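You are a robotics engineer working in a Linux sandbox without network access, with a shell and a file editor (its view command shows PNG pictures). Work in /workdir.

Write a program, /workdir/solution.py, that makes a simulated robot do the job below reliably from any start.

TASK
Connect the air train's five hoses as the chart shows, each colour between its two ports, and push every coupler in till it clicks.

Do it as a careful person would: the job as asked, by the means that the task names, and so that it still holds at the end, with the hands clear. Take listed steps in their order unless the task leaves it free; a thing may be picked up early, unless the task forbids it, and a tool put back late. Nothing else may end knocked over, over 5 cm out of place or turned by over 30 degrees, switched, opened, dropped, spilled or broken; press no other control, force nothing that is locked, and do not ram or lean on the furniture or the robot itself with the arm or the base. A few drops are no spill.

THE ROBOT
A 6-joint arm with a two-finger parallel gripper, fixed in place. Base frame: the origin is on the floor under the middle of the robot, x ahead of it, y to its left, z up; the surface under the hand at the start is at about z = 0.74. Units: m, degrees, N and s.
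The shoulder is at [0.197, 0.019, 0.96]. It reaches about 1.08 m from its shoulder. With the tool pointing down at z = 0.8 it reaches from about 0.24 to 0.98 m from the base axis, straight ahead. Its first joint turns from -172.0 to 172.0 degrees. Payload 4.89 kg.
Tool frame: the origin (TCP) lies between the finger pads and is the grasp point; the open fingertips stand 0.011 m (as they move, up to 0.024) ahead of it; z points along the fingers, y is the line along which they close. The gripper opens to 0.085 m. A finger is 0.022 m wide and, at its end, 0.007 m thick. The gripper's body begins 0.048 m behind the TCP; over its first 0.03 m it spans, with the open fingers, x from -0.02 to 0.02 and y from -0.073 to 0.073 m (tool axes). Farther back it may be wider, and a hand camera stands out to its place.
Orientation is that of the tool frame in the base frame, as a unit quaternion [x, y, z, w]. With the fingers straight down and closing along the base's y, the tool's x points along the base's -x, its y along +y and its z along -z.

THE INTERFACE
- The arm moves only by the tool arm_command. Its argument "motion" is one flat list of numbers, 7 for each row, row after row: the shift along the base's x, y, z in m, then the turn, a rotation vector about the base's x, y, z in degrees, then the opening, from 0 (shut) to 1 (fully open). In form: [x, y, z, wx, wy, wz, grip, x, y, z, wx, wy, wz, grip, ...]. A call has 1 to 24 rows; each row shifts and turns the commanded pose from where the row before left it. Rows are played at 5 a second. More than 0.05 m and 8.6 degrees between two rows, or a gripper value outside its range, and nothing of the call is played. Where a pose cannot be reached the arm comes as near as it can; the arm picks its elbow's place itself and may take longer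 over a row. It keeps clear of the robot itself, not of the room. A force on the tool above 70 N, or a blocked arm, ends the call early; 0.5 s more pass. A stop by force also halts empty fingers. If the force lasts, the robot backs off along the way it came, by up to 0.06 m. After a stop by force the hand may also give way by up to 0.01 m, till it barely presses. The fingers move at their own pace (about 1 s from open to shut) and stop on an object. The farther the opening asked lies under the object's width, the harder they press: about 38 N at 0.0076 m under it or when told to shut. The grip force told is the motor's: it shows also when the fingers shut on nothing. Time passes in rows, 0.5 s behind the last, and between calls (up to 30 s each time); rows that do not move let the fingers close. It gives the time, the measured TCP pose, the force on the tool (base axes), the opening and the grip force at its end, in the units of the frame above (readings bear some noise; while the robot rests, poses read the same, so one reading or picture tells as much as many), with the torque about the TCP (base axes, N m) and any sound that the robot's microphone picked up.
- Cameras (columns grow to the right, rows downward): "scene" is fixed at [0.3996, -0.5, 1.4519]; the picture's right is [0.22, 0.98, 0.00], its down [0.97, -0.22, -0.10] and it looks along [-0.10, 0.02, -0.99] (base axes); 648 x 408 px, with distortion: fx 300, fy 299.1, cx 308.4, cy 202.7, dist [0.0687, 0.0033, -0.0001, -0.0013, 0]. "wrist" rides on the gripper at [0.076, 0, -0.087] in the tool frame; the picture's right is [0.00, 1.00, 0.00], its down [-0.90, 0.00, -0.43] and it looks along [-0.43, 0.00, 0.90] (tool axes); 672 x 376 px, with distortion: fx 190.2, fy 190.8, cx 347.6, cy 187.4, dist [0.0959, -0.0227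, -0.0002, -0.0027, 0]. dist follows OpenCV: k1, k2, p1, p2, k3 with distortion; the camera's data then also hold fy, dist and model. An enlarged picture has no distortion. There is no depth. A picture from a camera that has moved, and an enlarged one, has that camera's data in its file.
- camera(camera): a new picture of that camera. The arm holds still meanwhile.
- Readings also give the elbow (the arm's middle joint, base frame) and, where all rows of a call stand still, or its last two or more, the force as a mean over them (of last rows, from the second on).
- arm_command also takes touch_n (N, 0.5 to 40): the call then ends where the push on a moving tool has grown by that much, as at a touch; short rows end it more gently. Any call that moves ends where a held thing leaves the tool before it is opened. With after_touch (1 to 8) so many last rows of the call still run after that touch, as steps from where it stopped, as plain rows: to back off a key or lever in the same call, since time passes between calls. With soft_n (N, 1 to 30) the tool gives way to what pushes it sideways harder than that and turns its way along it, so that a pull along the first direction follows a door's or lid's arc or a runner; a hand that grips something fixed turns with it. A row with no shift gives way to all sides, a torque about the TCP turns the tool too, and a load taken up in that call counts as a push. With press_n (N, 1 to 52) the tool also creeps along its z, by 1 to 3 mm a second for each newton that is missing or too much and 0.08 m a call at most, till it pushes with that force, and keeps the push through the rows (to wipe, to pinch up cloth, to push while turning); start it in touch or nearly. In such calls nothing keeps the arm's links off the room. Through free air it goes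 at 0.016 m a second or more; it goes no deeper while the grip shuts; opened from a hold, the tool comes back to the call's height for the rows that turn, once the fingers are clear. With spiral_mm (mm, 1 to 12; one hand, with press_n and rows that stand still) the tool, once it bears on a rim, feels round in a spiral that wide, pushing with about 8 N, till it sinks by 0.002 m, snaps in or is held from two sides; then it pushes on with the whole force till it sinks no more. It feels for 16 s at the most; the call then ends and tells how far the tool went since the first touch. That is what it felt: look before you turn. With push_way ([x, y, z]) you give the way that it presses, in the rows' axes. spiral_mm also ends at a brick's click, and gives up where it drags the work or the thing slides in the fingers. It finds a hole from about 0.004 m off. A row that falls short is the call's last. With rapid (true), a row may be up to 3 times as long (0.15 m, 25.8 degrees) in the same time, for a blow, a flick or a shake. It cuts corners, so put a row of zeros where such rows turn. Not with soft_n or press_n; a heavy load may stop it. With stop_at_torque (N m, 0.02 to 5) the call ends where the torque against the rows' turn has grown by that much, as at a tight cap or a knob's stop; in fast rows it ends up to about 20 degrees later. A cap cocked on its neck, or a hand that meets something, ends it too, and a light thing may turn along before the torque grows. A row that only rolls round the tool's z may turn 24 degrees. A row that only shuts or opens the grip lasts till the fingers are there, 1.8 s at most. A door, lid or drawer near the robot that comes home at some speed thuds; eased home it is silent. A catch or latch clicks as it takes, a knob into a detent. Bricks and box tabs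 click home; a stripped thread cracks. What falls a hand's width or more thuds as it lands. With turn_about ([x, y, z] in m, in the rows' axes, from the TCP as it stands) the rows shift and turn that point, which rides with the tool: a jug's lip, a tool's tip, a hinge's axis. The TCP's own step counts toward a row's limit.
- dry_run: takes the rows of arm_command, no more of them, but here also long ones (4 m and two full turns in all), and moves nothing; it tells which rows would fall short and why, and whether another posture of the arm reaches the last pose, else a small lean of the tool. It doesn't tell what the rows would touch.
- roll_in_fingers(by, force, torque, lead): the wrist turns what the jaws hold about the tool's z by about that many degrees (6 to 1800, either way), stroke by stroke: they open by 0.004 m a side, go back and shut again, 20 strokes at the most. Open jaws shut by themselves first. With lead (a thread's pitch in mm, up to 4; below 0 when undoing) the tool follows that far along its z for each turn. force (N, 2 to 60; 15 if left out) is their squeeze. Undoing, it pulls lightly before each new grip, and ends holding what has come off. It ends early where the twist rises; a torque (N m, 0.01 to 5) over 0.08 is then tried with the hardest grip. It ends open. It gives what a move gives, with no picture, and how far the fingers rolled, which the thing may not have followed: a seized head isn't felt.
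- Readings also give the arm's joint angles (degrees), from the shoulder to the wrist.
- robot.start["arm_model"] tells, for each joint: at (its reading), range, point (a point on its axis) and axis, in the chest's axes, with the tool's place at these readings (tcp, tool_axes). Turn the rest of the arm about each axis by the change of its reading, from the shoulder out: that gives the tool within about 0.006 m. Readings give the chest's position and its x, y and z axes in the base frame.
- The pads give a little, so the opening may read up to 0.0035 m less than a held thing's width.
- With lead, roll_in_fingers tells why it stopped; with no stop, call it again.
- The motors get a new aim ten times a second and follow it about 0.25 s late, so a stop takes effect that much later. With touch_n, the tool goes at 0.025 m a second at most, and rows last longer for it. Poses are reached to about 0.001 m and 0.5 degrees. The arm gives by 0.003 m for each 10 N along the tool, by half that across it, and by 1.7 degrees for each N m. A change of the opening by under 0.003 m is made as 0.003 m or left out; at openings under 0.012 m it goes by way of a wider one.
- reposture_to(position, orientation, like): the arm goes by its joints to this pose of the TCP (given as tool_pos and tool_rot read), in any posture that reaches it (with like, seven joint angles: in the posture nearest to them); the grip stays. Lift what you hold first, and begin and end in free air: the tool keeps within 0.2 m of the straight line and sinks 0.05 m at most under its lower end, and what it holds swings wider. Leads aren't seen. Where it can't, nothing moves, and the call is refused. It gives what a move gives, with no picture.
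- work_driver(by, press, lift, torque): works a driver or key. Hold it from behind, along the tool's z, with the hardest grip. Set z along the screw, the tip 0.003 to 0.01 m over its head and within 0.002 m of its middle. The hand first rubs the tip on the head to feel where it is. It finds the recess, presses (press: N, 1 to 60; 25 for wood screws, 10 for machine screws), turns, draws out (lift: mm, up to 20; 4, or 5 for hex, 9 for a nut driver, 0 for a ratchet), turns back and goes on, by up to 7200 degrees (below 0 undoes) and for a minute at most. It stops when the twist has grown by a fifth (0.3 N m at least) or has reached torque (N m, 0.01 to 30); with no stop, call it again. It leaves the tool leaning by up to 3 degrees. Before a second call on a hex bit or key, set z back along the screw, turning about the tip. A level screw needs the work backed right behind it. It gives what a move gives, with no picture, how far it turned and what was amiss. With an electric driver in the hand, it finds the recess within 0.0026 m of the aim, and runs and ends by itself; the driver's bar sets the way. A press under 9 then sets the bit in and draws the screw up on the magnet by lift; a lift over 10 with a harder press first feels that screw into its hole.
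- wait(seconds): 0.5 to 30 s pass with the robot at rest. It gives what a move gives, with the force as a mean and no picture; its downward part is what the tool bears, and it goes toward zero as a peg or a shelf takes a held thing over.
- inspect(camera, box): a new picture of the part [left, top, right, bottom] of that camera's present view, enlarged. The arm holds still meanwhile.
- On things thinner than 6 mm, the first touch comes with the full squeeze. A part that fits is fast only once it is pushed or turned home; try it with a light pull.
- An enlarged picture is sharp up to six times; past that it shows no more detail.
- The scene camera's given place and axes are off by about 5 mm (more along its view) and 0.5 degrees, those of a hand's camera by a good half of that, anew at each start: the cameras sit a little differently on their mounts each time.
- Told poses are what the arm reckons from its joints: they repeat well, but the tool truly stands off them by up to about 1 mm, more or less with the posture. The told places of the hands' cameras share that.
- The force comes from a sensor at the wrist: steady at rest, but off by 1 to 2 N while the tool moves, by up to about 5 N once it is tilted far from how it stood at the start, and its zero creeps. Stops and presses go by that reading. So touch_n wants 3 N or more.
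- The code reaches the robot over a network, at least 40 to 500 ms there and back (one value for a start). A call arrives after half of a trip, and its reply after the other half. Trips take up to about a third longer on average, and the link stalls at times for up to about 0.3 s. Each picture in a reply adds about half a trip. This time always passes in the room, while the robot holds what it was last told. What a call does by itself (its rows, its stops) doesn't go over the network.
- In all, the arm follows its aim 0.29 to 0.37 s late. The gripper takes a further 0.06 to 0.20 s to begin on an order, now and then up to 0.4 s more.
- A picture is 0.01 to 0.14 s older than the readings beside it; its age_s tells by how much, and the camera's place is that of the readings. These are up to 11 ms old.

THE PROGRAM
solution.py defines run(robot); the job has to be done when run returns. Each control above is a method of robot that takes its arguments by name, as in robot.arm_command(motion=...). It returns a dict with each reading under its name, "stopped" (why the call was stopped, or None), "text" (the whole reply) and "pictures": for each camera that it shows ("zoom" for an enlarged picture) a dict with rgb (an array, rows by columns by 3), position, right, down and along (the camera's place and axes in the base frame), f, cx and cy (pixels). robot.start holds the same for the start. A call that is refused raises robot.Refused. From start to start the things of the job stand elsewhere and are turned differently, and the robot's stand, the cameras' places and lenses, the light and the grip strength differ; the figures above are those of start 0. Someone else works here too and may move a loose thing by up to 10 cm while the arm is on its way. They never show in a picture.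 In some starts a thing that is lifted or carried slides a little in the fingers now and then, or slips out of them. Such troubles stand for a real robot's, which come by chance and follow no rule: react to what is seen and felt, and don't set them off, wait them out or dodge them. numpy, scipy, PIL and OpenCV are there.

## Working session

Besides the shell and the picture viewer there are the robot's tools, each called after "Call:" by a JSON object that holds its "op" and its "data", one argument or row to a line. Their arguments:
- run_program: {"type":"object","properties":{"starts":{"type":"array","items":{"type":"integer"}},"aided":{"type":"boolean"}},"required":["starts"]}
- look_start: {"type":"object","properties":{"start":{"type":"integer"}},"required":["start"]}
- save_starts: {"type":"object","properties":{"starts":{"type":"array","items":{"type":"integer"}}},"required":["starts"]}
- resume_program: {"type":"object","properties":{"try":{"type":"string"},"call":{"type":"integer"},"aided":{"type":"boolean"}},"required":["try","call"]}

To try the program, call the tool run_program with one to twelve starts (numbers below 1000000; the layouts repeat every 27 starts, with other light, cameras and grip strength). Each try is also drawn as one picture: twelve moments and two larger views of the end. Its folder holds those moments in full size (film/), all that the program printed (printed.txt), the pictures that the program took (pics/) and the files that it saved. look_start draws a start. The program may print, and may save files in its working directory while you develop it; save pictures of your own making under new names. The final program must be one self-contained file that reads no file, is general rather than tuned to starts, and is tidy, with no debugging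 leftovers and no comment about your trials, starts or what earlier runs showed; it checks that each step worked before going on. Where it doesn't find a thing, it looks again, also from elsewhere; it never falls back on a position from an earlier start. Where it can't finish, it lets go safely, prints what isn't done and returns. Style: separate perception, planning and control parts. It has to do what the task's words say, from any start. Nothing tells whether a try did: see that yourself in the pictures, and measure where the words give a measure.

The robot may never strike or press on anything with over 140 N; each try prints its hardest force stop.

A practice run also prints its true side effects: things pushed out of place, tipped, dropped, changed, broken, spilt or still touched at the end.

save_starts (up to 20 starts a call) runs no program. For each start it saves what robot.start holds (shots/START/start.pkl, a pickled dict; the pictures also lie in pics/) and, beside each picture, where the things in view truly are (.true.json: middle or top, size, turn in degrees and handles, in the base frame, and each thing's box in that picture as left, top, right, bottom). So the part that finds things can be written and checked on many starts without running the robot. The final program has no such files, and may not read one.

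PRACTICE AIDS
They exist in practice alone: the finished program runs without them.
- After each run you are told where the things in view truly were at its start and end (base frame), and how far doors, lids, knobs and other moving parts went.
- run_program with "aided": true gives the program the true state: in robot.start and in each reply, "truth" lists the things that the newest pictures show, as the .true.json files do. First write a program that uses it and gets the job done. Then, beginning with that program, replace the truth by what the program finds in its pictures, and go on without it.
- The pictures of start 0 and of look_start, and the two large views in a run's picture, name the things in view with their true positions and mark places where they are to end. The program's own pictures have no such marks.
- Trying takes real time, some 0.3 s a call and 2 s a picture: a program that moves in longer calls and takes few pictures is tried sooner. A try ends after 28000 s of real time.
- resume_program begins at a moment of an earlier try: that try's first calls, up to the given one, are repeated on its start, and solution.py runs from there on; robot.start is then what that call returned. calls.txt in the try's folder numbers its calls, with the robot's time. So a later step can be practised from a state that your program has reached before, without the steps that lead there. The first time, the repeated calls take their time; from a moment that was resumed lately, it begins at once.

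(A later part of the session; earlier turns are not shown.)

```bash
cd /workdir; wc -l src/*.py; cat src/00_head.py; cat src/50_job.py
```

```text
  170 src/00_head.py
  139 src/10_view.py
  100 src/20_map.py
  193 src/25_fit.py
  286 src/30_plan.py
  113 src/40_arm.py
  465 src/50_job.py
 1466 total
"""Connect the five hoses of the air train as its chart shows.

The program works from the hand camera alone. It finds the row of ports and
calibrates the camera on it. Then, coupler by coupler, it surveys the bench,
picks a coupler that the fingers can reach (or first draws one clear by its
hose), carries it to its port, pushes it in until it snaps and checks its seat.

Parts: 1 the job and its geometry, 2 perception, 3 planning, 4 control, 5 the job's steps.
"""
from dataclasses import dataclass, replace
from functools import cached_property
from itertools import combinations, permutations

import cv2
import numpy as np
from scipy import ndimage
from scipy.optimize import least_squares
from scipy.spatial.transform import Rotation
from scipy.special import expit

# ----------------------------------------------------------------------------
# 1. The job and its geometry (m, degrees, N)
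# ----------------------------------------------------------------------------

CHART = {
    "red": ("pump out", "drier in"),
    "blue": ("drier out", "flowmeter in"),
    "green": ("flowmeter out", "cylinder in"),
    "yellow": ("cylinder out", "oil trap in"),
    "black": ("oil trap out", "gas counter in"),
}
# The train's build: how far each port lies to the left of the middle of the row.
PORTS = {
    "gas counter in": 0.300, "flowmeter in": 0.204, "flowmeter out": 0.156, "pump out": 0.060,
    "oil trap in": -0.036, "oil trap out": -0.084, "drier in": -0.156, "drier out": -0.204,
    "cylinder in": -0.276, "cylinder out": -0.324,
}
BENCH_Z = 0.74
PORT_Z = BENCH_Z + 0.042
PORT_LENGTH = 0.0115
TRAIN_HALF_LENGTH = 0.348
BENCH_DEPTH = 0.33
BENCH_HALF_WIDTH = 0.58

# A coupler's parts along its axis, from the middle of its sleeve: (from, to, radius).
TAIL = (-0.020, -0.013, 0.005)
SLEEVE = (-0.013, 0.013, 0.0074)
NOSE = (0.013, 0.027, 0.004)
HOSE_RADIUS = 0.0035
HOSE_LENGTH = 0.555
# A hose is a springy U: two stiff legs of this length, which hinge at its bend.
LEG = 0.27

FULL_OPENING = 0.085
FINGER_REACH = 0.0235
FINGER_HALF_WIDTH = 0.011
FINGER_THICKNESS = 0.007
FIRST_JOINT = np.array([0.06, 0.0])
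WRIST_OFFSET = 0.134
CAMERA_IN_TOOL = np.array([0.076, 0.0, -0.087])

UP = np.array([0.0, 0.0, 1.0])


def direction(heading, pitch=0.0):
    """Unit vector for a heading and a pitch (nose up is positive)."""
    h, p = np.radians([heading, pitch])
    return np.array([np.cos(h) * np.cos(p), np.sin(h) * np.cos(p), np.sin(p)])


def heading_of(vector):
    return float(np.degrees(np.arctan2(vector[1], vector[0])))


def wrapped(angle):
    return (angle + 180.0) % 360.0 - 180.0


def unit(vector):
    return vector / np.linalg.norm(vector, axis=-1, keepdims=True)


@dataclass
class Pose:
    """A pose of the hand: fingers down, tilted towards the heading and rolled about it.
    They close across the heading, and the camera is behind them."""
    position: np.ndarray
    heading: float
    tilt: float = 0.0
    roll: float = 0.0

    @staticmethod
    def of(position, axes):
        heading, roll, lean = Rotation.from_matrix(axes * [-1, 1, -1]).as_euler("ZXY", degrees=True)
        return Pose(position, heading, -lean, roll)

    @property
    def axes(self):
        turned = Rotation.from_euler("ZXY", [self.heading, self.roll, -self.tilt], degrees=True)
        return turned.as_matrix() * [-1, 1, -1]

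    @property
    def wrist_turn(self):
        """The heading as seen from the arm; the wrist's stop lies near 180."""
        return wrapped(self.heading - arm_heading(self.position))

    def shifted(self, by):
        return replace(self, position=self.position + by)

    def at_height(self, z):
        return self.shifted(UP * (z - self.position[2]))

    def way_to(self, goal, step, turn):
        """Even steps to the goal that don't take the wrist through its stop."""
        swing = (goal.wrist_turn - self.wrist_turn
                 + wrapped(arm_heading(goal.position) - arm_heading(self.position)))
        shift = goal.position - self.position
        angles = np.array([swing, goal.tilt - self.tilt, goal.roll - self.roll])
        count = int(max(1, np.ceil(np.linalg.norm(shift) / step), np.ceil(np.linalg.norm(angles) / turn)))
        return [Pose(self.position + shift * share, *([self.heading, self.tilt, self.roll] + angles * share))
                for share in np.arange(1, count + 1) / count]


def arm_heading(position):
    """The heading of the arm's plane while the hand is at this place; the wrist stands off to its left."""
    spoke = position[:2] - FIRST_JOINT
    return heading_of(spoke) - np.degrees(np.arcsin(min(WRIST_OFFSET / np.linalg.norm(spoke), 1.0)))


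@dataclass
class Train:
    """The row of units. Its own axes: ahead (into the ports), left and up."""
    middle: np.ndarray
    heading: float

    @property
    def axes(self):
        return np.column_stack([direction(self.heading), direction(self.heading + 90.0), UP])

    def place(self, ahead, left, z):
        return np.append(self.middle, 0.0) + self.axes @ [ahead, left, z]

    def local(self, points):
        return (np.asarray(points) - np.append(self.middle, 0.0)) @ self.axes

    def port(self, name):
        """The middle of the port's mouth."""
        return self.place(0.0, PORTS[name], PORT_Z)


@dataclass
class Coupler:
    colour: str
    centre: np.ndarray
    heading: float
    pitch: float = 0.0
    score: float = 0.0

    @property
    def axis(self):
        return direction(self.heading, self.pitch)

    def at(self, along):
        return self.centre + along * self.axis

    def is_near(self, other, reach):
        """Of the same colour, within reach and pointing much the same way."""
        return (self.colour == other.colour and np.linalg.norm(self.centre[:2] - other.centre[:2]) < reach
                and abs(wrapped(self.heading - other.heading)) < 40.0)


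# ----------------------------------------------------------------------------
# 5. The job's steps
# ----------------------------------------------------------------------------

TRAVEL_Z = BENCH_Z + 0.11
# Heights to carry an end at: low where its hose runs under another, else so that its bend clears the others.
LOW_CARRY_Z = BENCH_Z + 0.13
HIGH_CARRY_Z = BENCH_Z + 0.32
# The hand's height at which the bend lands, and how far the hand then goes on so that the bend doesn't slide.
LANDING_Z = BENCH_Z + 0.19
LANDING_RUN = 0.06
# The hand tips forward as it presses, so each push (force, pitch) begins with the coupler's nose up.
PUSHES = ((26.0, 4.5), (28.0, 8.0), (30.0, 3.0))
MOST_ROUNDS = 28
COLOUR_OF = {port: colour for colour, ports in CHART.items() for port in ports}


class Job:
    def __init__(self, robot):
        self.arm = Arm(robot)
        self.train = None
        self.bench = None
        self.plugged = set()
        self.attempts = dict.fromkeys(CHART, 0)
        self.failed_pinches = []
        self.false_sightings = []
        self.sounds_checked = 0

    # Getting about and looking

    def go(self, goal, lowest=TRAVEL_Z, **options):
        if not self.arm.move(*route(self.arm.pose, goal, self.train, lowest), **options):
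            raise Trouble("the arm didn't get where it should")

    def view_ports(self, left, turn=0.0, distance=0.09, height=0.175, tilt=30.0):
        """A view of the ports round `left`, from `turn` degrees off their axis."""
        middle = self.train.place(0.0, left, PORT_Z)
        heading = self.train.heading + turn
        pose = Pose(middle - distance * direction(heading), heading, tilt).at_height(BENCH_Z + height)
        self.arm.move(*route(self.arm.pose, pose, self.train, TRAVEL_Z), settle=2)
        return self.arm.look_at(middle, 2.0)

    def locate_train(self):
        """Look round for the row of ports, then measure it and the camera from near by."""
        facing = np.clip(heading_of(self.arm.pose.position), -55.0, 55.0)
        for azimuth in sorted(facing + np.arange(-90.0, 91.0, 30.0), key=lambda a: abs(a - facing) + 0.2 * abs(a)):
            if abs(azimuth) > 100.0:
                continue
            self.arm.move(Pose(0.47 * direction(azimuth) + 1.09 * UP, azimuth, 20.0), settle=1)
            self.train = find_train(self.arm.look(1.0))
            if self.train is None:
                continue
            pictures = [self.view_ports(*place).picture for place in (
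                (0.19, 0.0), (0.11, -42.0, 0.13), (-0.03, 0.0, 0.06, 0.12, 28.0), (-0.13, 42.0, 0.13), (-0.22, 0.0))]
            fitted = calibrate(pictures, self.train)
            if fitted:
                self.train, self.arm.mount = fitted
                print("train", self.train, self.arm.mount)  # DEV
                return
            self.arm.move(self.arm.pose.shifted(-0.1 * self.train.axes[:, 0]).at_height(1.09))
        raise Trouble("the air train wasn't found")

    def survey(self, left=0.0, ahead=-0.09):
        """Map the bench from above. Gives the loose couplers of each unfinished hose."""
        self.arm.move(*route(self.arm.pose, Pose(self.train.place(ahead, left, BENCH_Z + 0.36),
                                                 self.train.heading, -13.0), self.train, TRAVEL_Z), settle=1)
        views = [self.arm.look(1.8, u, 0.285) for u in (0.317, 0.717)]
        self.bench = BenchMap(views, self.train, (-0.38, 0.01), (-0.58, 0.58))
        loose = {}
        for colour, ports in CHART.items():
            missing = len(set(ports) - self.plugged)
            found = [coupler for coupler in (self.lying_couplers(self.bench, colour) if missing else ())
                     if len(trace_hose(self.bench, coupler, 0.08)) > 10
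                     and not any(coupler.is_near(other, 0.015) for other in self.false_sightings)]
            if found and missing == 1:
                end, _ = follow_from_port(self.bench, colour, self.anchor(colour))
                found.sort(key=lambda coupler: -coupler.score - 0.3 * (end is not None and coupler.is_near(end, 0.05)))
            if found:
                loose[colour] = found[:missing]
        return loose

    def lying_couplers(self, bench, colour):
        """The couplers on the map, without the plugged ones that are cast on it."""
        sleeves = [self.train.port(name) - SLEEVE[1] * self.train.axes[:, 0]
                   for name in CHART[colour] if name in self.plugged]
        casts = [Coupler(colour, bench.cast(sleeve, PORT_Z), self.train.heading) for sleeve in sleeves]
        return [coupler for coupler in find_couplers(bench, colour, 0.55)
                if not any(coupler.is_near(cast, 0.015) for cast in casts)]

    def look_down(self, point, heading):
        """A close view and map of a point's surroundings, from as straight above it as the train allows."""
        self.arm.grip = GRASP_GAP / FULL_OPENING
        over = pinch_pose(point, heading, 0.0).at_height(BENCH_Z + 0.165)
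        over = over.shifted(CAMERA_IN_TOOL[0] * direction(over.heading))
        self.go(kept_off(over, self.train, 0.015), settle=2)
        view = self.arm.look_at(point - 0.012 * direction(over.heading), 2.4)
        ahead, left, _ = self.train.local(point)
        return view, BenchMap([view], self.train, (ahead - 0.12, ahead + 0.12), (left - 0.12, left + 0.12))

    def examine(self, coupler):
        """The surroundings of a coupler as a close view shows them."""
        view, bench = self.look_down(coupler.at(-0.03), coupler.heading)
        near = [other for other in self.lying_couplers(bench, coupler.colour) if other.is_near(coupler, 0.025)]
        if not near:
            self.false_sightings.append(coupler)
            raise Trouble(f"no {coupler.colour} coupler lies where one seemed to")
        nearest = min(near, key=lambda other: np.linalg.norm(other.centre - coupler.centre))
        return Surroundings(bench, fit_lying(view, nearest), self.plugged)

    # Taking hold and letting go

    def untried(self, pose):
        return all(np.linalg.norm(place[:2] - pose.position[:2]) > 0.012 for place in self.failed_pinches)

    def feel_down(self, pose, gap):
        """Lower the fingers, this far open, till they touch. Gives how far above the pose they stopped."""
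        arm = self.arm
        arm.grip = gap / FULL_OPENING
        over = pose.shifted(0.016 * UP)
        above = np.linalg.norm(arm.pose.position[:2] - pose.position[:2]) < 0.005
        if not arm.move(*([] if above else route(arm.pose, pose.shifted(0.05 * UP), self.train, TRAVEL_Z)), over, settle=1):
            raise Trouble("the hand didn't get over its place")
        arm.move(pose, step=0.003, touch_n=5.0)
        print("   short", round((arm.measured().position[2] - pose.position[2]) * 1e3, 1))  # DEV
        return arm.measured().position[2] - pose.position[2]

    def come_down(self, pose, gap):
        """Set the fingers down on the bench. What they land on, they roll aside by spreading."""
        self.failed_pinches.append(pose.position)
        for _ in range(5):
            if self.feel_down(pose, gap) < 0.003:
                return
            self.arm.spread(gap + 0.03, 5.0)
            print("   spread", round((self.arm.pose.position[2] - pose.position[2]) * 1e3, 1))  # DEV
            self.arm.move(pose.at_height(self.arm.pose.position[2] + 0.012))
            self.arm.set_gap(gap)
        raise Trouble("the fingers came down on something")

    def close_on(self, width):
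        self.arm.set_gap(0.0)
        if not -0.003 < self.arm.gap - width < 0.0015:
            print("   gap", self.arm.gap)  # DEV
            self.arm.set_gap(GRASP_GAP + 0.004)
            raise Trouble("the fingers closed on the wrong thing")
        self.failed_pinches.pop()

    def back_out(self, coupler, distance=0.0):
        """Draw the held end back along the bench by `distance`, and on till it is out from under the ports."""
        shift = -distance * coupler.axis
        foremost = max(self.train.local(coupler.at(along) + shift)[0] for along in (TAIL[0], NOSE[1]))
        shift = shift - max(foremost + 0.045, 0.0) * self.train.axes[:, 0]
        if shift.any():
            goal = kept_off(self.arm.pose.shifted(shift + 0.003 * UP), self.train, 0.005)
            if not self.arm.move(goal, step=0.005, touch_n=8.0):
                raise Trouble(f"the {coupler.colour} hose is caught")

    def take(self, near):
        """Grip a coupler's sleeve, from above or by running along its hose. None where that can't be done."""
        arm, coupler = self.arm, near.coupler
        clear, tight = near.direct_grasp(), near.tight_grasp()
        way = next((way for way in near.sliding_grasps() if self.untried(way[0])), None)
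        run_up = 0.0
        if coupler.score > 0.5 and clear is not None and self.untried(clear):
            print("   direct", round(coupler.score, 2))  # DEV
            self.come_down(clear, GRASP_GAP)
        elif coupler.score > 0.65 and tight is not None and self.untried(tight):
< truncated lines 347-359 >
...EEVE[2])
        pose = arm.measured()
        hold = Hold.of(replace(coupler, heading=pose.heading), pose)
        hold.centre[1] = 0.0
        self.back_out(coupler, run_up)
        return hold

    def take_hose(self, far, near=None, step=1):
        """Pinch a hose at the first clear place on its trail, or the last. Gives that place's index."""
        def first_landing(surroundings):
            return next((landing for landing in surroundings.hose_landings(0.0, (0.0, 180.0), step)
                         if self.untried(landing[1])), None)

        landing = near and first_landing(near)
        if not landing:
            index, pose = first_landing(far) or (len(far.trail) // 2, None)
            _, bench = self.look_down(*far.hose_point(index))
            trail = snapped(bench, far.coupler.colour, far.trail)
            landing = first_landing(Surroundings(bench, far.coupler, self.plugged, trail))
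            if not landing:
                self.failed_pinches.append(far.trail[index])
                raise Trouble(f"there is no room to take the {far.coupler.colour} hose")
        print("   hose", landing[0], self.train.local(landing[1].position))  # DEV
        self.come_down(landing[1], HOSE_GAP)
        self.close_on(2 * HOSE_RADIUS)
        return landing[0]

    def anchor(self, colour):
        """The port in which one end of this hose sits, if there is one."""
        return next((name for name in CHART[colour] if name in self.plugged), None)

    def draw_clear(self, far, near=None):
        """Swing a hemmed-in coupler by its hose to a free place."""
        coupler = (near or far).coupler
        spot = far.clear_spot(self.anchor(coupler.colour) is not None, away=0.045)
        print("   draw to", self.train.local(spot.centre)[:2], round(wrapped(spot.heading - self.train.heading)))  # DEV
        loose_length = TRAIL_STEP * self.take_hose(far, near)
        down = kept_off(carried_along(self.arm.pose, coupler, spot), self.train, 0.015)
        self.back_out(coupler)
        overhang = max(-self.train.local(coupler.at(NOSE[1]))[0] - BENCH_DEPTH, 0.0)
        self.arm.move(*route(self.arm.pose, down.shifted(0.02 * UP), self.train,
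                             down.position[2] + 0.04 + 0.8 * loose_length + overhang), step=0.02, touch_n=5.0)
        self.let_go()

    def tow_out(self, far):
        """Draw a loose hose by its bend out from under the connected ones."""
        self.take_hose(far, step=-1)
        goal = kept_off(towed(self.arm.pose, far.coupler, self.train), self.train, 0.02).shifted(0.01 * UP)
        print("   tow", self.train.local(goal.position))  # DEV
        self.arm.move(self.arm.pose.shifted(0.01 * UP), goal, step=0.02, touch_n=5.0)
        self.let_go()

    def rake_out(self, near):
        """Pull a hose that lies along the train away from it with the shut fingertips."""
        pose = next((pose for pose in near.rake_landings() if self.untried(pose)), None)
        if pose is None:
            raise Trouble(f"the {near.coupler.colour} hose can't be raked out")
        print("   rake", self.train.local(pose.position))  # DEV
        self.failed_pinches.append(pose.position)
        self.feel_down(pose, 0.002)
        pull = 0.05 - min(room_for(self.train, near.coupler, self.plugged), 0.0)
        self.arm.move(self.arm.pose.shifted(-pull * self.train.axes[:, 0]), step=0.005, touch_n=10.0)
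        self.arm.move(self.arm.pose.at_height(TRAVEL_Z))

    def fetch_up(self, far, port):
        """Raise a hose whose loose leg hangs over the bench's edge, so that it springs back over the bench."""
        index = self.take_hose(far)
        start, tail = self.arm.pose, self.train.port(port) + (TAIL[0] - SLEEVE[1]) * self.train.axes[:, 0]
        reach = TRAIL_STEP * (len(far.trail) - index) - 0.03
        outward = unit((start.position - tail) * [1, 1, 0])
        rise = min(0.22, 0.85 * reach)
        top = replace(start, position=tail + np.sqrt(reach ** 2 - rise ** 2) * outward + (rise + 0.02) * UP)
        between = replace(start, position=tail + reach * unit(start.position + top.position - 2 * tail))
        self.arm.move(kept_off(between, self.train, 0.02), kept_off(top, self.train, 0.02), step=0.01, touch_n=6.0)
        self.go(kept_off(start.shifted(0.02 * UP - 0.06 * outward), self.train, 0.02), lowest=0.0, step=0.015)
        self.let_go()
        self.arm.move(self.arm.pose.at_height(HIGH_CARRY_Z), touch_n=6.0)

    def let_go(self):
        """Open the fingers and rise. What they still hold in the air is set down first."""
        arm = self.arm
        if arm.holding:
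            over = kept_off(arm.pose.at_height(BENCH_Z + 0.05), self.train, 0.02, self.plugged)
            arm.move(over.at_height(arm.pose.position[2]),
                     over.at_height(min(BENCH_Z + 0.045, arm.pose.position[2])), step=0.02)
            arm.move(over.at_height(BENCH_Z + 0.028), step=0.004, touch_n=5.0)
        self.open_and_rise()

    def open_and_rise(self):
        self.arm.set_gap(0.026)
        self.arm.move(self.arm.pose.at_height(max(TRAVEL_Z, self.arm.pose.position[2])))

    # Plugging in

    def check_hold(self, gripped, port):
        """Measure how the coupler sits in the hand, which stands before this port."""
        if self.arm.gap < 2 * SLEEVE[2] - 0.003:
            raise Trouble(f"the {gripped.colour} coupler slipped out")
        view = self.arm.look(3.6, v=0.63)
        pose = self.arm.measured()
        fitted = fit_held(view, gripped.coupler(pose), (self.train.port(port), self.train.heading))
        seen = Hold.of(fitted, pose)
        print("   held", (seen.centre * 1e3).round(1), round(seen.level_tilt, 1), "was", (gripped.centre * 1e3).round(1), round(gripped.level_tilt, 1), round(fitted.score, 2))  # DEV
        return seen if fitted.score > 0.33 else None

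    def push_home(self, force):
        """Push the held coupler into the port before it. True where it snapped in."""
        mark = len(self.arm.sounds)
        self.arm.press_in(self.train.axes[:, 0], force, 0.005)
        print("   push", self.arm.sounds[mark:], (self.arm.reading.get("the tool went since the first touch", np.zeros(3)) @ self.train.axes * 1e3).round(1), self.arm.reading["stopped"][18:30] if self.arm.reading["stopped"] else None)  # DEV
        return self.arm.heard("snap", mark) and not self.arm.heard("pop", mark)

    def carry(self, hold, goal, height):
        """Lift the held end, take it to the goal and lower it there, without straining its hose."""
        arm, port = self.arm, self.anchor(hold.colour)

        def slack(pose):
            return pose if port is None else on_leash(pose, self.train.port(port))

        if not arm.move(slack(arm.pose.at_height(max(height, arm.pose.position[2]))), step=0.01, touch_n=6.0):
            print("   rise stopped", round(arm.pose.position[2] - BENCH_Z, 3), arm.reading["stopped"])  # DEV
            if not arm.holding:
                raise Trouble(f"the {hold.colour} coupler slipped out")
            height = max(arm.pose.position[2] - 0.05, LOW_CARRY_Z)
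        landing = goal.shifted(-LANDING_RUN * direction(goal.heading)).at_height(LANDING_Z)
        way = route(arm.pose.at_height(height), landing if height > LANDING_Z else goal, self.train, height)
        if not arm.move(*map(slack, way), goal, step=0.025, settle=1):
            raise Trouble(f"the {hold.colour} coupler didn't get where it should")

    def plug(self, gripped, port, height):
        """Carry the held coupler to its port and push it in. True where it snapped in."""
        arm, ahead = self.arm, self.train.axes[:, 0]

        def before(hold, distance, pitch=0.0):
            return hold.pose_for(self.train.port(port) - distance * ahead, NOSE[1], self.train.heading, pitch)

        self.carry(gripped, before(gripped, 0.032), height)
        for force, pitch in PUSHES:
            hold = self.check_hold(gripped, port)
            if hold is None or not hold.fit_to_push:
                break
            if arm.move(before(hold, 0.012, pitch), before(hold, 0.003, pitch), step=0.008) and self.push_home(force):
                self.plugged.add(port)
                self.attempts[hold.colour] = 0
                self.open_and_rise()
                return True
            arm.move(arm.pose.shifted(-0.02 * ahead), step=0.005)
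            arm.move(before(gripped, 0.032), settle=1)
        return False

    def lay_down(self, hold, spot):
        down = hold.pose_for(spot.centre, 0.0, spot.heading)
        self.carry(hold, kept_off(down.shifted(0.02 * UP), self.train, 0.02), LOW_CARRY_Z)
        self.let_go()

    def reseat(self, port):
        """Grip a coupler that sits loosely in its port and push it home."""
        arm, ahead = self.arm, self.train.axes[:, 0]
        level = Coupler(COLOUR_OF[port], np.append(self.train.middle, BENCH_Z + SLEEVE[2]), self.train.heading)
        hold = Hold.of(level, pinch_pose(level.at(-0.006), self.train.heading, GRASP_TILT))
        pose = hold.pose_for(self.train.port(port), SLEEVE[1], self.train.heading)
        arm.grip = 0.028 / FULL_OPENING
        self.go(pose.shifted(0.03 * UP - 0.008 * ahead))
        if arm.move(pose, step=0.004, touch_n=5.0):
            arm.set_gap(0.0)
            self.push_home(PUSHES[0][0])
        self.open_and_rise()

    def check_ports(self, ports):
        """Look at these ports, and keep as plugged only those whose couplers are home."""
        self.sounds_checked = len(self.arm.sounds)
        for port in sorted(ports, key=PORTS.get):
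            for attempt in range(4):
                state = port_state(self.view_port(port, (0.0, 0.0, -25.0, 25.0)[attempt]),
                                   self.train, port, COLOUR_OF[port])
                if state == "partly in":
                    self.reseat(port)
                elif state != "unclear":
                    break
            if state in ("home", "partly in"):
                self.plugged.add(port)
            elif state == "empty":
                self.plugged.discard(port)

    def view_port(self, port, turn):
        mouth = self.train.port(port)
        heading = self.train.heading + turn
        self.go(Pose(mouth - 0.022 * direction(heading), heading, GRASP_TILT).at_height(TRAVEL_Z + 0.01), settle=1)
        return self.arm.look_at(mouth - 0.015 * self.train.axes[:, 0], 4.0)

    # The whole job

    def connect(self, coupler, port):
        """Bring one end into its port, or else to a place where it can be taken."""
        far = Surroundings(self.bench, coupler, self.plugged)
        anchored = self.anchor(coupler.colour) is not None
        covered = lying_over(self.bench, coupler, HOSE_LENGTH - 0.15)
        pinned = [colour for colour in covered if not anchored and set(CHART[colour]) <= self.plugged]
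        attempt = self.attempts[coupler.colour]
        hooked = any(hooks_round(self.train, colour, coupler, CHART[coupler.colour]) for colour in pinned)
        if pinned and attempt % 4 == 3 or hooked and attempt == 1:
            self.tow_out(far)
            return
        near = self.examine(coupler)
        hold = self.take(near)
        if hold is not None:
            height = LOW_CARRY_Z if covered else HIGH_CARRY_Z
            print("   under", *covered)  # DEV
            if not self.plug(hold, port, height):
                self.lay_down(hold, far.clear_spot(anchored))
                raise Trouble(f"the {coupler.colour} coupler didn't go into {port} and was laid down")
        elif near.tight_grasp() is None and near.lies_along_train():
            self.rake_out(near)
        elif pinned and attempt % 2:
            self.tow_out(far)
        else:
            self.draw_clear(far, near)

    def retrieve(self, port):
        """Follow the hose in this port to its end, which no view shows, and move that end into the open."""
        coupler, trail = follow_from_port(self.bench, COLOUR_OF[port], port)
        if coupler is None:
            self.check_ports([port])
            raise Trouble(f"the hose in {port} can't be followed")
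        short = TRAIL_STEP * len(trail) < LEG + 0.1
        hanging = short and self.train.local(trail[0])[0] < 0.03 - BENCH_DEPTH
        far = Surroundings(self.bench, coupler, self.plugged, trail if short else trail[:-round(LEG / TRAIL_STEP)])
        print("lost", port, len(trail), self.train.local(trail[0])[:2])  # DEV
        if hanging:
            self.fetch_up(far, port)
        else:
            self.draw_clear(far)
        self.false_sightings.clear()

    def next_step(self):
        begun = [port for port in self.plugged if not set(CHART[COLOUR_OF[port]]) <= self.plugged]
        wanted = {COLOUR_OF[port] for port in begun if self.attempts[COLOUR_OF[port]] < 6}
        for left, ahead in ((0.0, -0.09), (0.16, -0.12), (-0.16, -0.12)):
            loose = self.survey(left, ahead)
            if loose and wanted <= set(loose):
                break
        hidden = [port for port in begun if COLOUR_OF[port] not in loose and (COLOUR_OF[port] in wanted or not loose)]
        if not loose and not hidden:
            self.false_sightings.clear()
            self.check_ports(PORTS)
            return
        coupler, port = (None, hidden[0]) if hidden else choose_end(self.bench, loose, self.plugged, self.attempts)
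        self.attempts[COLOUR_OF[port]] += 1
        if self.attempts[COLOUR_OF[port]] % 4 == 1:
            self.failed_pinches.clear()
        try:
            if hidden:
                self.retrieve(port)
            else:
                print("end", coupler.colour, port, self.train.local(coupler.centre)[:2].round(3), round(wrapped(coupler.heading - self.train.heading)), round(coupler.score, 2), "".join(c[0] * len(v) if c != "black" else "k" * len(v) for c, v in loose.items()))  # DEV
                self.connect(coupler, port)
        except Trouble as trouble:
            print(f"Trying again: {trouble}.")
            self.let_go()

    def work(self):
        self.locate_train()
        for _ in range(MOST_ROUNDS):
            if len(self.plugged) < len(PORTS):
                self.next_step()
            if len(self.plugged) == len(PORTS) or self.arm.heard("pop", self.sounds_checked):
                self.check_ports(self.plugged)
            if len(self.plugged) == len(PORTS):
                return

    def withdraw(self):
        self.let_go()
        if self.train is not None:
            rest = Pose(self.train.place(-0.2, 0.0, BENCH_Z + 0.28), self.train.heading)
            self.arm.move(*route(self.arm.pose, rest, self.train, TRAVEL_Z))


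def run(robot):
    job = Job(robot)
    try:
        job.work()
    except (Trouble, robot.Refused) as trouble:
        print(f"Stopped: {trouble}.")
    job.withdraw()
    undone = [f"{COLOUR_OF[port]} to {port}" for port in PORTS if port not in job.plugged]
    print("Not done: " + ", ".join(undone) + "." if undone else "All five hoses are connected and clicked home.")
```

```bash
cd /workdir; cat src/30_plan.py
```

```text
# ----------------------------------------------------------------------------
# 3. Planning
# ----------------------------------------------------------------------------

GRASP_TILT = 13.0
GRASP_SETBACK = 0.002
GRASP_GAP = 0.022
TIGHT_GAP = 0.018
HOSE_GAP = 0.015
TIP_CLEARANCE = 0.0006
LEASH = 0.41

HAND_OUTLINE = np.array(
    [(x * side, y * flank, z) for side in (-1, 1) for flank in (-1, 1) for x, y, z in (
        (0.011, 0.019, 0.0235), (0.011, 0.025, 0.0), (0.014, 0.036, -0.022), (0.02, 0.052, -0.042),
        (0.02, 0.066, -0.058), (0.02, 0.066, -0.078))]
    + [(*(radius * direction(turn)[:2]), z) for turn in range(0, 360, 30)
       for radius, z in ((0.04, -0.09), (0.045, -0.16), (0.06, -0.22), (0.06, -0.3))]
    + [CAMERA_IN_TOOL + 0.022 * np.array([x, y, z]) for x in (-1, 1) for y in (-1, 1) for z in (-1, 1)])


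def room_to_train(pose, train, plugged=()):
    """How far the hand could go towards the train before it touches a unit or a plugged coupler."""
    ahead, left, z = train.local(pose.position + HAND_OUTLINE @ pose.axes.T).T
    front = np.where(np.abs(z - PORT_Z) < 0.016, 0.0, PORT_LENGTH)
    for name in plugged:
        front[(np.abs(z - PORT_Z) < 0.014) & (np.abs(left - PORTS[name]) < 0.025)] = TAIL[0] - SLEEVE[1]
    front[(np.abs(left) > TRAIN_HALF_LENGTH + 0.03) | (z > BENCH_Z + 0.34)] = 0.1
    return float(np.min(front - ahead))


def kept_off(pose, train, room, plugged=()):
    """The pose, drawn back as far as needed to leave this much room to the train."""
    return pose.shifted(-max(room - room_to_train(pose, train, plugged), 0.0) * train.axes[:, 0])


def route(start, goal, train, lowest=0.0):
    """Poses from start to goal that rise over `lowest` first and keep off the train."""
    high_start = start.at_height(max(start.position[2], lowest))
    high_goal = goal.at_height(max(goal.position[2], lowest))
    way = [high_start] + high_start.way_to(high_goal, 0.035, 7.0)
    short = [max(0.02 - room_to_train(pose, train), 0.0) for pose in way]
    short = ndimage.maximum_filter1d(short, 3)
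    return [pose.shifted(-by * train.axes[:, 0]) for pose, by in zip(way, short)] + [goal]


def on_leash(pose, anchor):
    """The pose, lowered as far as a hose from the anchor to the hand asks."""
    headroom = np.sqrt(max(LEASH ** 2 - np.sum((pose.position - anchor)[:2] ** 2), 0.08 ** 2))
    return pose.at_height(min(pose.position[2], anchor[2] + headroom))


def pinch_pose(point, heading, tilt):
    """The hand with its fingertips just over the bench and its pads on both sides of the point."""
    turn = wrapped(heading - arm_heading(point))
    pose = Pose(point, heading + np.clip(turn, -170.0, 170.0) - turn, tilt)
    lowest = FINGER_REACH * np.cos(np.radians(tilt)) + FINGER_HALF_WIDTH * abs(np.sin(np.radians(tilt)))
    rise = BENCH_Z + TIP_CLEARANCE + lowest - point[2]
    return pose.shifted(pose.axes[:, 2] * rise / pose.axes[2, 2])


def carried_along(pose, coupler, spot):
    """Where a hand on the coupler's hose has to go to bring the coupler to the spot."""
    swing = spot.heading - coupler.heading
    offset = Rotation.from_euler("z", swing, degrees=True).apply(pose.position - coupler.centre)
    return pinch_pose(np.append((spot.centre + offset)[:2], BENCH_Z + HOSE_RADIUS), pose.heading + swing, 0.0)


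def footprint(gap):
    """The place that the fingertips take and enclose."""
    half = gap / 2 + FINGER_THICKNESS + 0.001
    return patch((-0.013, 0.013), (-half, half), 0.001)


class Surroundings:
    """A loose end on a map, with its hose's trail and what else is there."""

    def __init__(self, bench, coupler, plugged, trail=None):
        self.bench, self.coupler, self.plugged = bench, coupler, plugged
        self.trail = trace_hose(bench, coupler, LEG - 0.03) if trail is None else trail
        self.obstacles = find_obstacles(bench, coupler, self.trail)

    def covered(self, points):
        """Which of these places have something on them, or may have a hose arching over them."""
        return np.max([self.bench.read(self.obstacles, self.bench.cast(points, BENCH_Z + height))
                       for height in (0.004, 0.016, 0.028, 0.04)], axis=0) > 0.5

    def reachable(self, pose):
        train = self.bench.train
        return room_to_train(pose, train, self.plugged) > 0.004 and train.local(pose.position)[0] > -BENCH_DEPTH - 0.005

    def landing(self, point, heading, radius, gap, tilt):
        """The hand's pose astride a round thing, set off to the side where that keeps the fingers clear, or None."""
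        play = gap / 2 - radius - 0.0015
        asides = np.array([0.0, -0.5, 0.5, -1.0, 1.0]) * play
        middles = point + asides[:, None] * direction(heading + 90.0)
        areas = self.covered(laid_out(footprint(gap), middles, np.array(heading))).sum(axis=-1)
        best = np.argmin(areas + 2000 * np.abs(asides))
        pose = pinch_pose(middles[best], heading, tilt)
        return pose if areas[best] < 14 and self.reachable(pose) else None

    def hose_point(self, index):
        """A point of the trail and its heading towards the coupler."""
        around = self.trail[max(index - 2, 0):index + 3]
        return np.append(self.trail[index][:2], BENCH_Z + HOSE_RADIUS), heading_of(around[0] - around[-1])

    def hose_landings(self, tilt, turns=(0.0,), step=1):
        """(index on the trail, pose) for each clear place astride the hose, from the coupler on or back to it."""
        for index in range(3, len(self.trail) - 2)[::step]:
            point, heading = self.hose_point(index)
            own = self.bench.read(self.bench.paint[self.coupler.colour], self.trail[index - 2:index + 3])
            for turn in turns if own.min() > 0.5 else ():
                pose = self.landing(point, heading + turn, HOSE_RADIUS, HOSE_GAP, tilt)
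                if pose is not None:
                    yield index, pose
                    break

    def direct_grasp(self):
        return self.landing(self.coupler.at(-GRASP_SETBACK), self.coupler.heading, SLEEVE[2], GRASP_GAP, GRASP_TILT)

    def tight_grasp(self):
        """The hand's pose close astride the sleeve, whatever lies beside it. None where the train is too near."""
        pose = pinch_pose(self.coupler.at(-GRASP_SETBACK), self.coupler.heading, GRASP_TILT)
        return pose if self.reachable(pose) else None

    def lies_along_train(self):
        """Whether the coupler and the hose next to it lie too near the train for the hand to stand astride."""
        return np.all(self.bench.train.local(self.trail[:14])[:, 0] > -0.075)

    def rake_landings(self):
        """Poses of the shut fingers just beyond the hose, on the train's side, the clearest first."""
        train, options = self.bench.train, []
        for index in range(3, len(self.trail) - 2, 2):
            point = self.hose_point(index)[0] + 0.018 * train.axes[:, 0]
            pose = kept_off(pinch_pose(point, train.heading, 20.0), train, 0.003, self.plugged)
            area = self.covered(laid_out(footprint(0.0), point, np.array(train.heading))).sum()
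            short = train.local(point)[0] - train.local(pose.position + FINGER_REACH * pose.axes[:, 2])[0]
            options.append((area + 2 * index + 2e4 * max(short, 0.0), pose))
        return [pose for _, pose in sorted(options, key=lambda option: option[0])]

    def sliding_grasps(self):
        """Ways that come down astride the hose and run along it to the sleeve."""
        grasp = pinch_pose(self.coupler.at(-GRASP_SETBACK), self.coupler.heading, GRASP_TILT)
        behind = grasp.shifted(-0.032 * self.coupler.axis)
        for index, pose in self.hose_landings(GRASP_TILT):
            way = [pose] + [pinch_pose(*self.hose_point(i), GRASP_TILT) for i in range(index - 4, 5, -4)] + [behind, grasp]
            if index > 18:
                return
            if all(self.reachable(step) and abs(step.wrist_turn - grasp.wrist_turn) < 50.0 for step in way):
                yield way

    def clear_spot(self, anchored, away=0.0):
        """Where the coupler would lie clear and stay: its leg swung about the hose's bend, by `away` or more."""
        bench, coupler = self.bench, self.coupler
        free = ndimage.distance_transform_edt(1 - self.obstacles) * bench.cell
        other_leg = self.obstacles * (bench.paint[coupler.colour] > 0.5)
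        bend = self.trail[-1] if np.linalg.norm(self.trail[-1] - coupler.centre) > 0.15 else coupler.at(-LEG)
        leg = (coupler.centre - bend) * [1, 1, 0]
        options = []
        for swing in np.arange(-60.0, 61.0, 3.0):
            for stretch in np.arange(-0.03, 0.031, 0.015) * (1 if anchored else 2):
                swung = (np.linalg.norm(leg) + stretch) * direction(heading_of(leg) + swing)
                spot = replace(coupler, heading=coupler.heading + swing, centre=coupler.centre - leg + swung)
                if np.linalg.norm(spot.centre - coupler.centre) < away:
                    continue
                body = np.linspace(spot.at(-0.02), spot.at(0.02), 5)
                clearance = min(bench.read(free, bench.cast(body, BENCH_Z + height)).min() for height in (0.004, 0.03))
                room = room_to_train(pinch_pose(spot.centre, spot.heading, GRASP_TILT), bench.train, PORTS)
                inside = bench.train.local(spot.centre)[0] + BENCH_DEPTH
                crossing = bench.read(other_leg, np.linspace(coupler.at(-0.05), spot.at(-0.05), 80)).max()
                options.append((min(clearance, 0.036) + min(room, 0.035) + 2 * min(inside, 0.05) - 0.02 * crossing
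                                - 0.0003 * abs(swing) - (0.3 if anchored else 0.1) * abs(stretch), spot))
        return max(options, key=lambda option: option[0])[1]


def towed(pose, coupler, train):
    """Where a hand on a hose has to go to draw it lengthwise out from among the others."""
    ahead, left, z = train.local(pose.position)
    side = -np.sign(coupler.axis @ train.axes[:, 1])
    left = np.clip(left + side * 0.18, -BENCH_HALF_WIDTH + 0.08, BENCH_HALF_WIDTH - 0.08)
    return replace(pose, position=train.place(np.clip(ahead, -0.22, -0.15), left, z))


def room_for(train, coupler, plugged):
    """The room that the hand would have to the train while it grips this coupler."""
    return room_to_train(pinch_pose(coupler.at(-GRASP_SETBACK), coupler.heading, GRASP_TILT), train, plugged)


def first_ends(bench, couplers, ports, plugged):
    """The two (coupler, port) to begin a hose with, the better first. The coupler should be easy to take,
    and the U should open, so that the other end isn't pushed against the train."""
    def effort(choice):
        coupler, other, port, side = choice
        bend = train.port(port) - (LEG + SLEEVE[1]) * train.axes[:, 0]
        opening = side * wrapped(heading_of(other.centre - bend) - train.heading)
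        room = room_for(train, coupler, plugged)
        return (0.3 * abs(np.linalg.norm(other.centre - bend) - LEG) + 0.25 * np.linalg.norm(coupler.at(-LEG) - bend)
                + min(0.008 * max(50.0 - opening, 0.0), 0.4)
                + 0.15 * (Surroundings(bench, coupler, plugged).direct_grasp() is None)
                + 10.0 * np.clip(0.006 - room, 0.0, 0.1) + 1.0 * (room < 0.006))

    train = bench.train
    left = np.cross(UP, couplers[0].axis + couplers[-1].axis)
    couplers = sorted(couplers, key=lambda coupler: coupler.centre @ left)
    right_port, left_port = sorted(ports, key=PORTS.get)
    choices = [(couplers[0], couplers[-1], right_port, 1), (couplers[-1], couplers[0], left_port, -1)]
    return [(coupler, port) for coupler, _, port, _ in sorted(choices, key=effort)]


def depth_inside(train, colour, point):
    """How far a point lies inside the V that the connected hose of this colour makes with the train."""
    right, left = sorted(PORTS[port] for port in CHART[colour])
    half = (left - right) / 2
    ahead, across, _ = train.local(point) - [TAIL[0] - SLEEVE[1], right + half, 0.0]
    return (half * ahead + np.sqrt(LEG ** 2 - half ** 2) * (half - abs(across))) / LEG


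def hooks_round(train, colour, coupler, ports):
    """Whether the coupler, lying in that V, would have to double back over the leg that its hose runs under."""
    side = -np.sign(coupler.axis @ train.axes[:, 1])
    return (depth_inside(train, colour, coupler.centre) > 0.0
            and max(side * PORTS[port] for port in ports) > max(side * PORTS[port] for port in CHART[colour]))


def best_order(bench, loose):
    """The order of hoses that takes the upper before the lower, those at the bench's edge early,
    and lays the fewest over couplers that are still to be taken."""
    def harm(colour, later):
        return 2.0 * (later in over[colour]) + at_edge[later] + sum(
            0.4 * (abs(depth_inside(train, colour, coupler.at(-0.01))) < 0.035)
            + 0.6 * hooks_round(train, colour, coupler, CHART[later])
            + 0.1 * (depth_inside(train, colour, coupler.centre) > 0.0) for coupler in loose[later])

    train = bench.train
    over = {colour: set().union(*(lying_over(bench, coupler, LEG + 0.02) for coupler in couplers))
            for colour, couplers in loose.items()}
    at_edge = {colour: np.clip(-8.0 * min(train.local(coupler.at(-LEG))[0] + BENCH_DEPTH - 0.02 for coupler in couplers),
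                               0.0, 0.7) for colour, couplers in loose.items()}
    harms = {pair: harm(*pair) for pair in permutations(loose, 2)}
    return min(permutations(loose), key=lambda order: sum(harms[pair] for pair in combinations(order, 2)))


def choose_end(bench, loose, plugged, attempts):
    """The next (coupler, port). A begun hose comes first; one that resists has to wait."""
    free = {colour: [port for port in CHART[colour] if port not in plugged] for colour in loose}
    colour = min(best_order(bench, loose), key=lambda colour: (
        attempts[colour] // 4 - 1.5 * (len(free[colour]) == 1) + 0.5 * (len(loose[colour]) < len(free[colour]))))
    if len(free[colour]) == 1:
        return loose[colour][0], free[colour][0]
    return first_ends(bench, loose[colour], free[colour], plugged)[attempts[colour] % 4 == 3]


@dataclass
class Hold:
    """How a coupler sits in the hand: its sleeve's middle and its axis in the tool frame."""
    colour: str
    centre: np.ndarray
    axis: np.ndarray

    @staticmethod
    def of(coupler, pose):
        return Hold(coupler.colour, (coupler.centre - pose.position) @ pose.axes, coupler.axis @ pose.axes)

    def coupler(self, pose):
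        axis = pose.axes @ self.axis
        return Coupler(self.colour, pose.position + pose.axes @ self.centre,
                       heading_of(axis), float(np.degrees(np.arcsin(axis[2]))))

    @property
    def level_tilt(self):
        """The hand's tilt at which the coupler lies level."""
        return float(np.degrees(np.arctan2(self.axis[2], -self.axis[0])))

    def pose_for(self, point, along, heading, pitch=0.0):
        """The pose that brings the coupler's point `along` its axis to `point`, at this heading and pitch."""
        pose = Pose(point, heading, float(np.clip(self.level_tilt + pitch, 9.0, 33.0)))
        return pose.shifted(-pose.axes @ (self.centre + along * self.axis))

    @property
    def fit_to_push(self):
        """Deep enough between the pads, with the sleeve's front free and not too far from level."""
        front = self.centre + SLEEVE[1] * self.axis
        return (0.0 < self.level_tilt < 31.0 and -0.025 < front[0] < -0.0095
                and self.centre[2] < FINGER_REACH - 0.0005)
```

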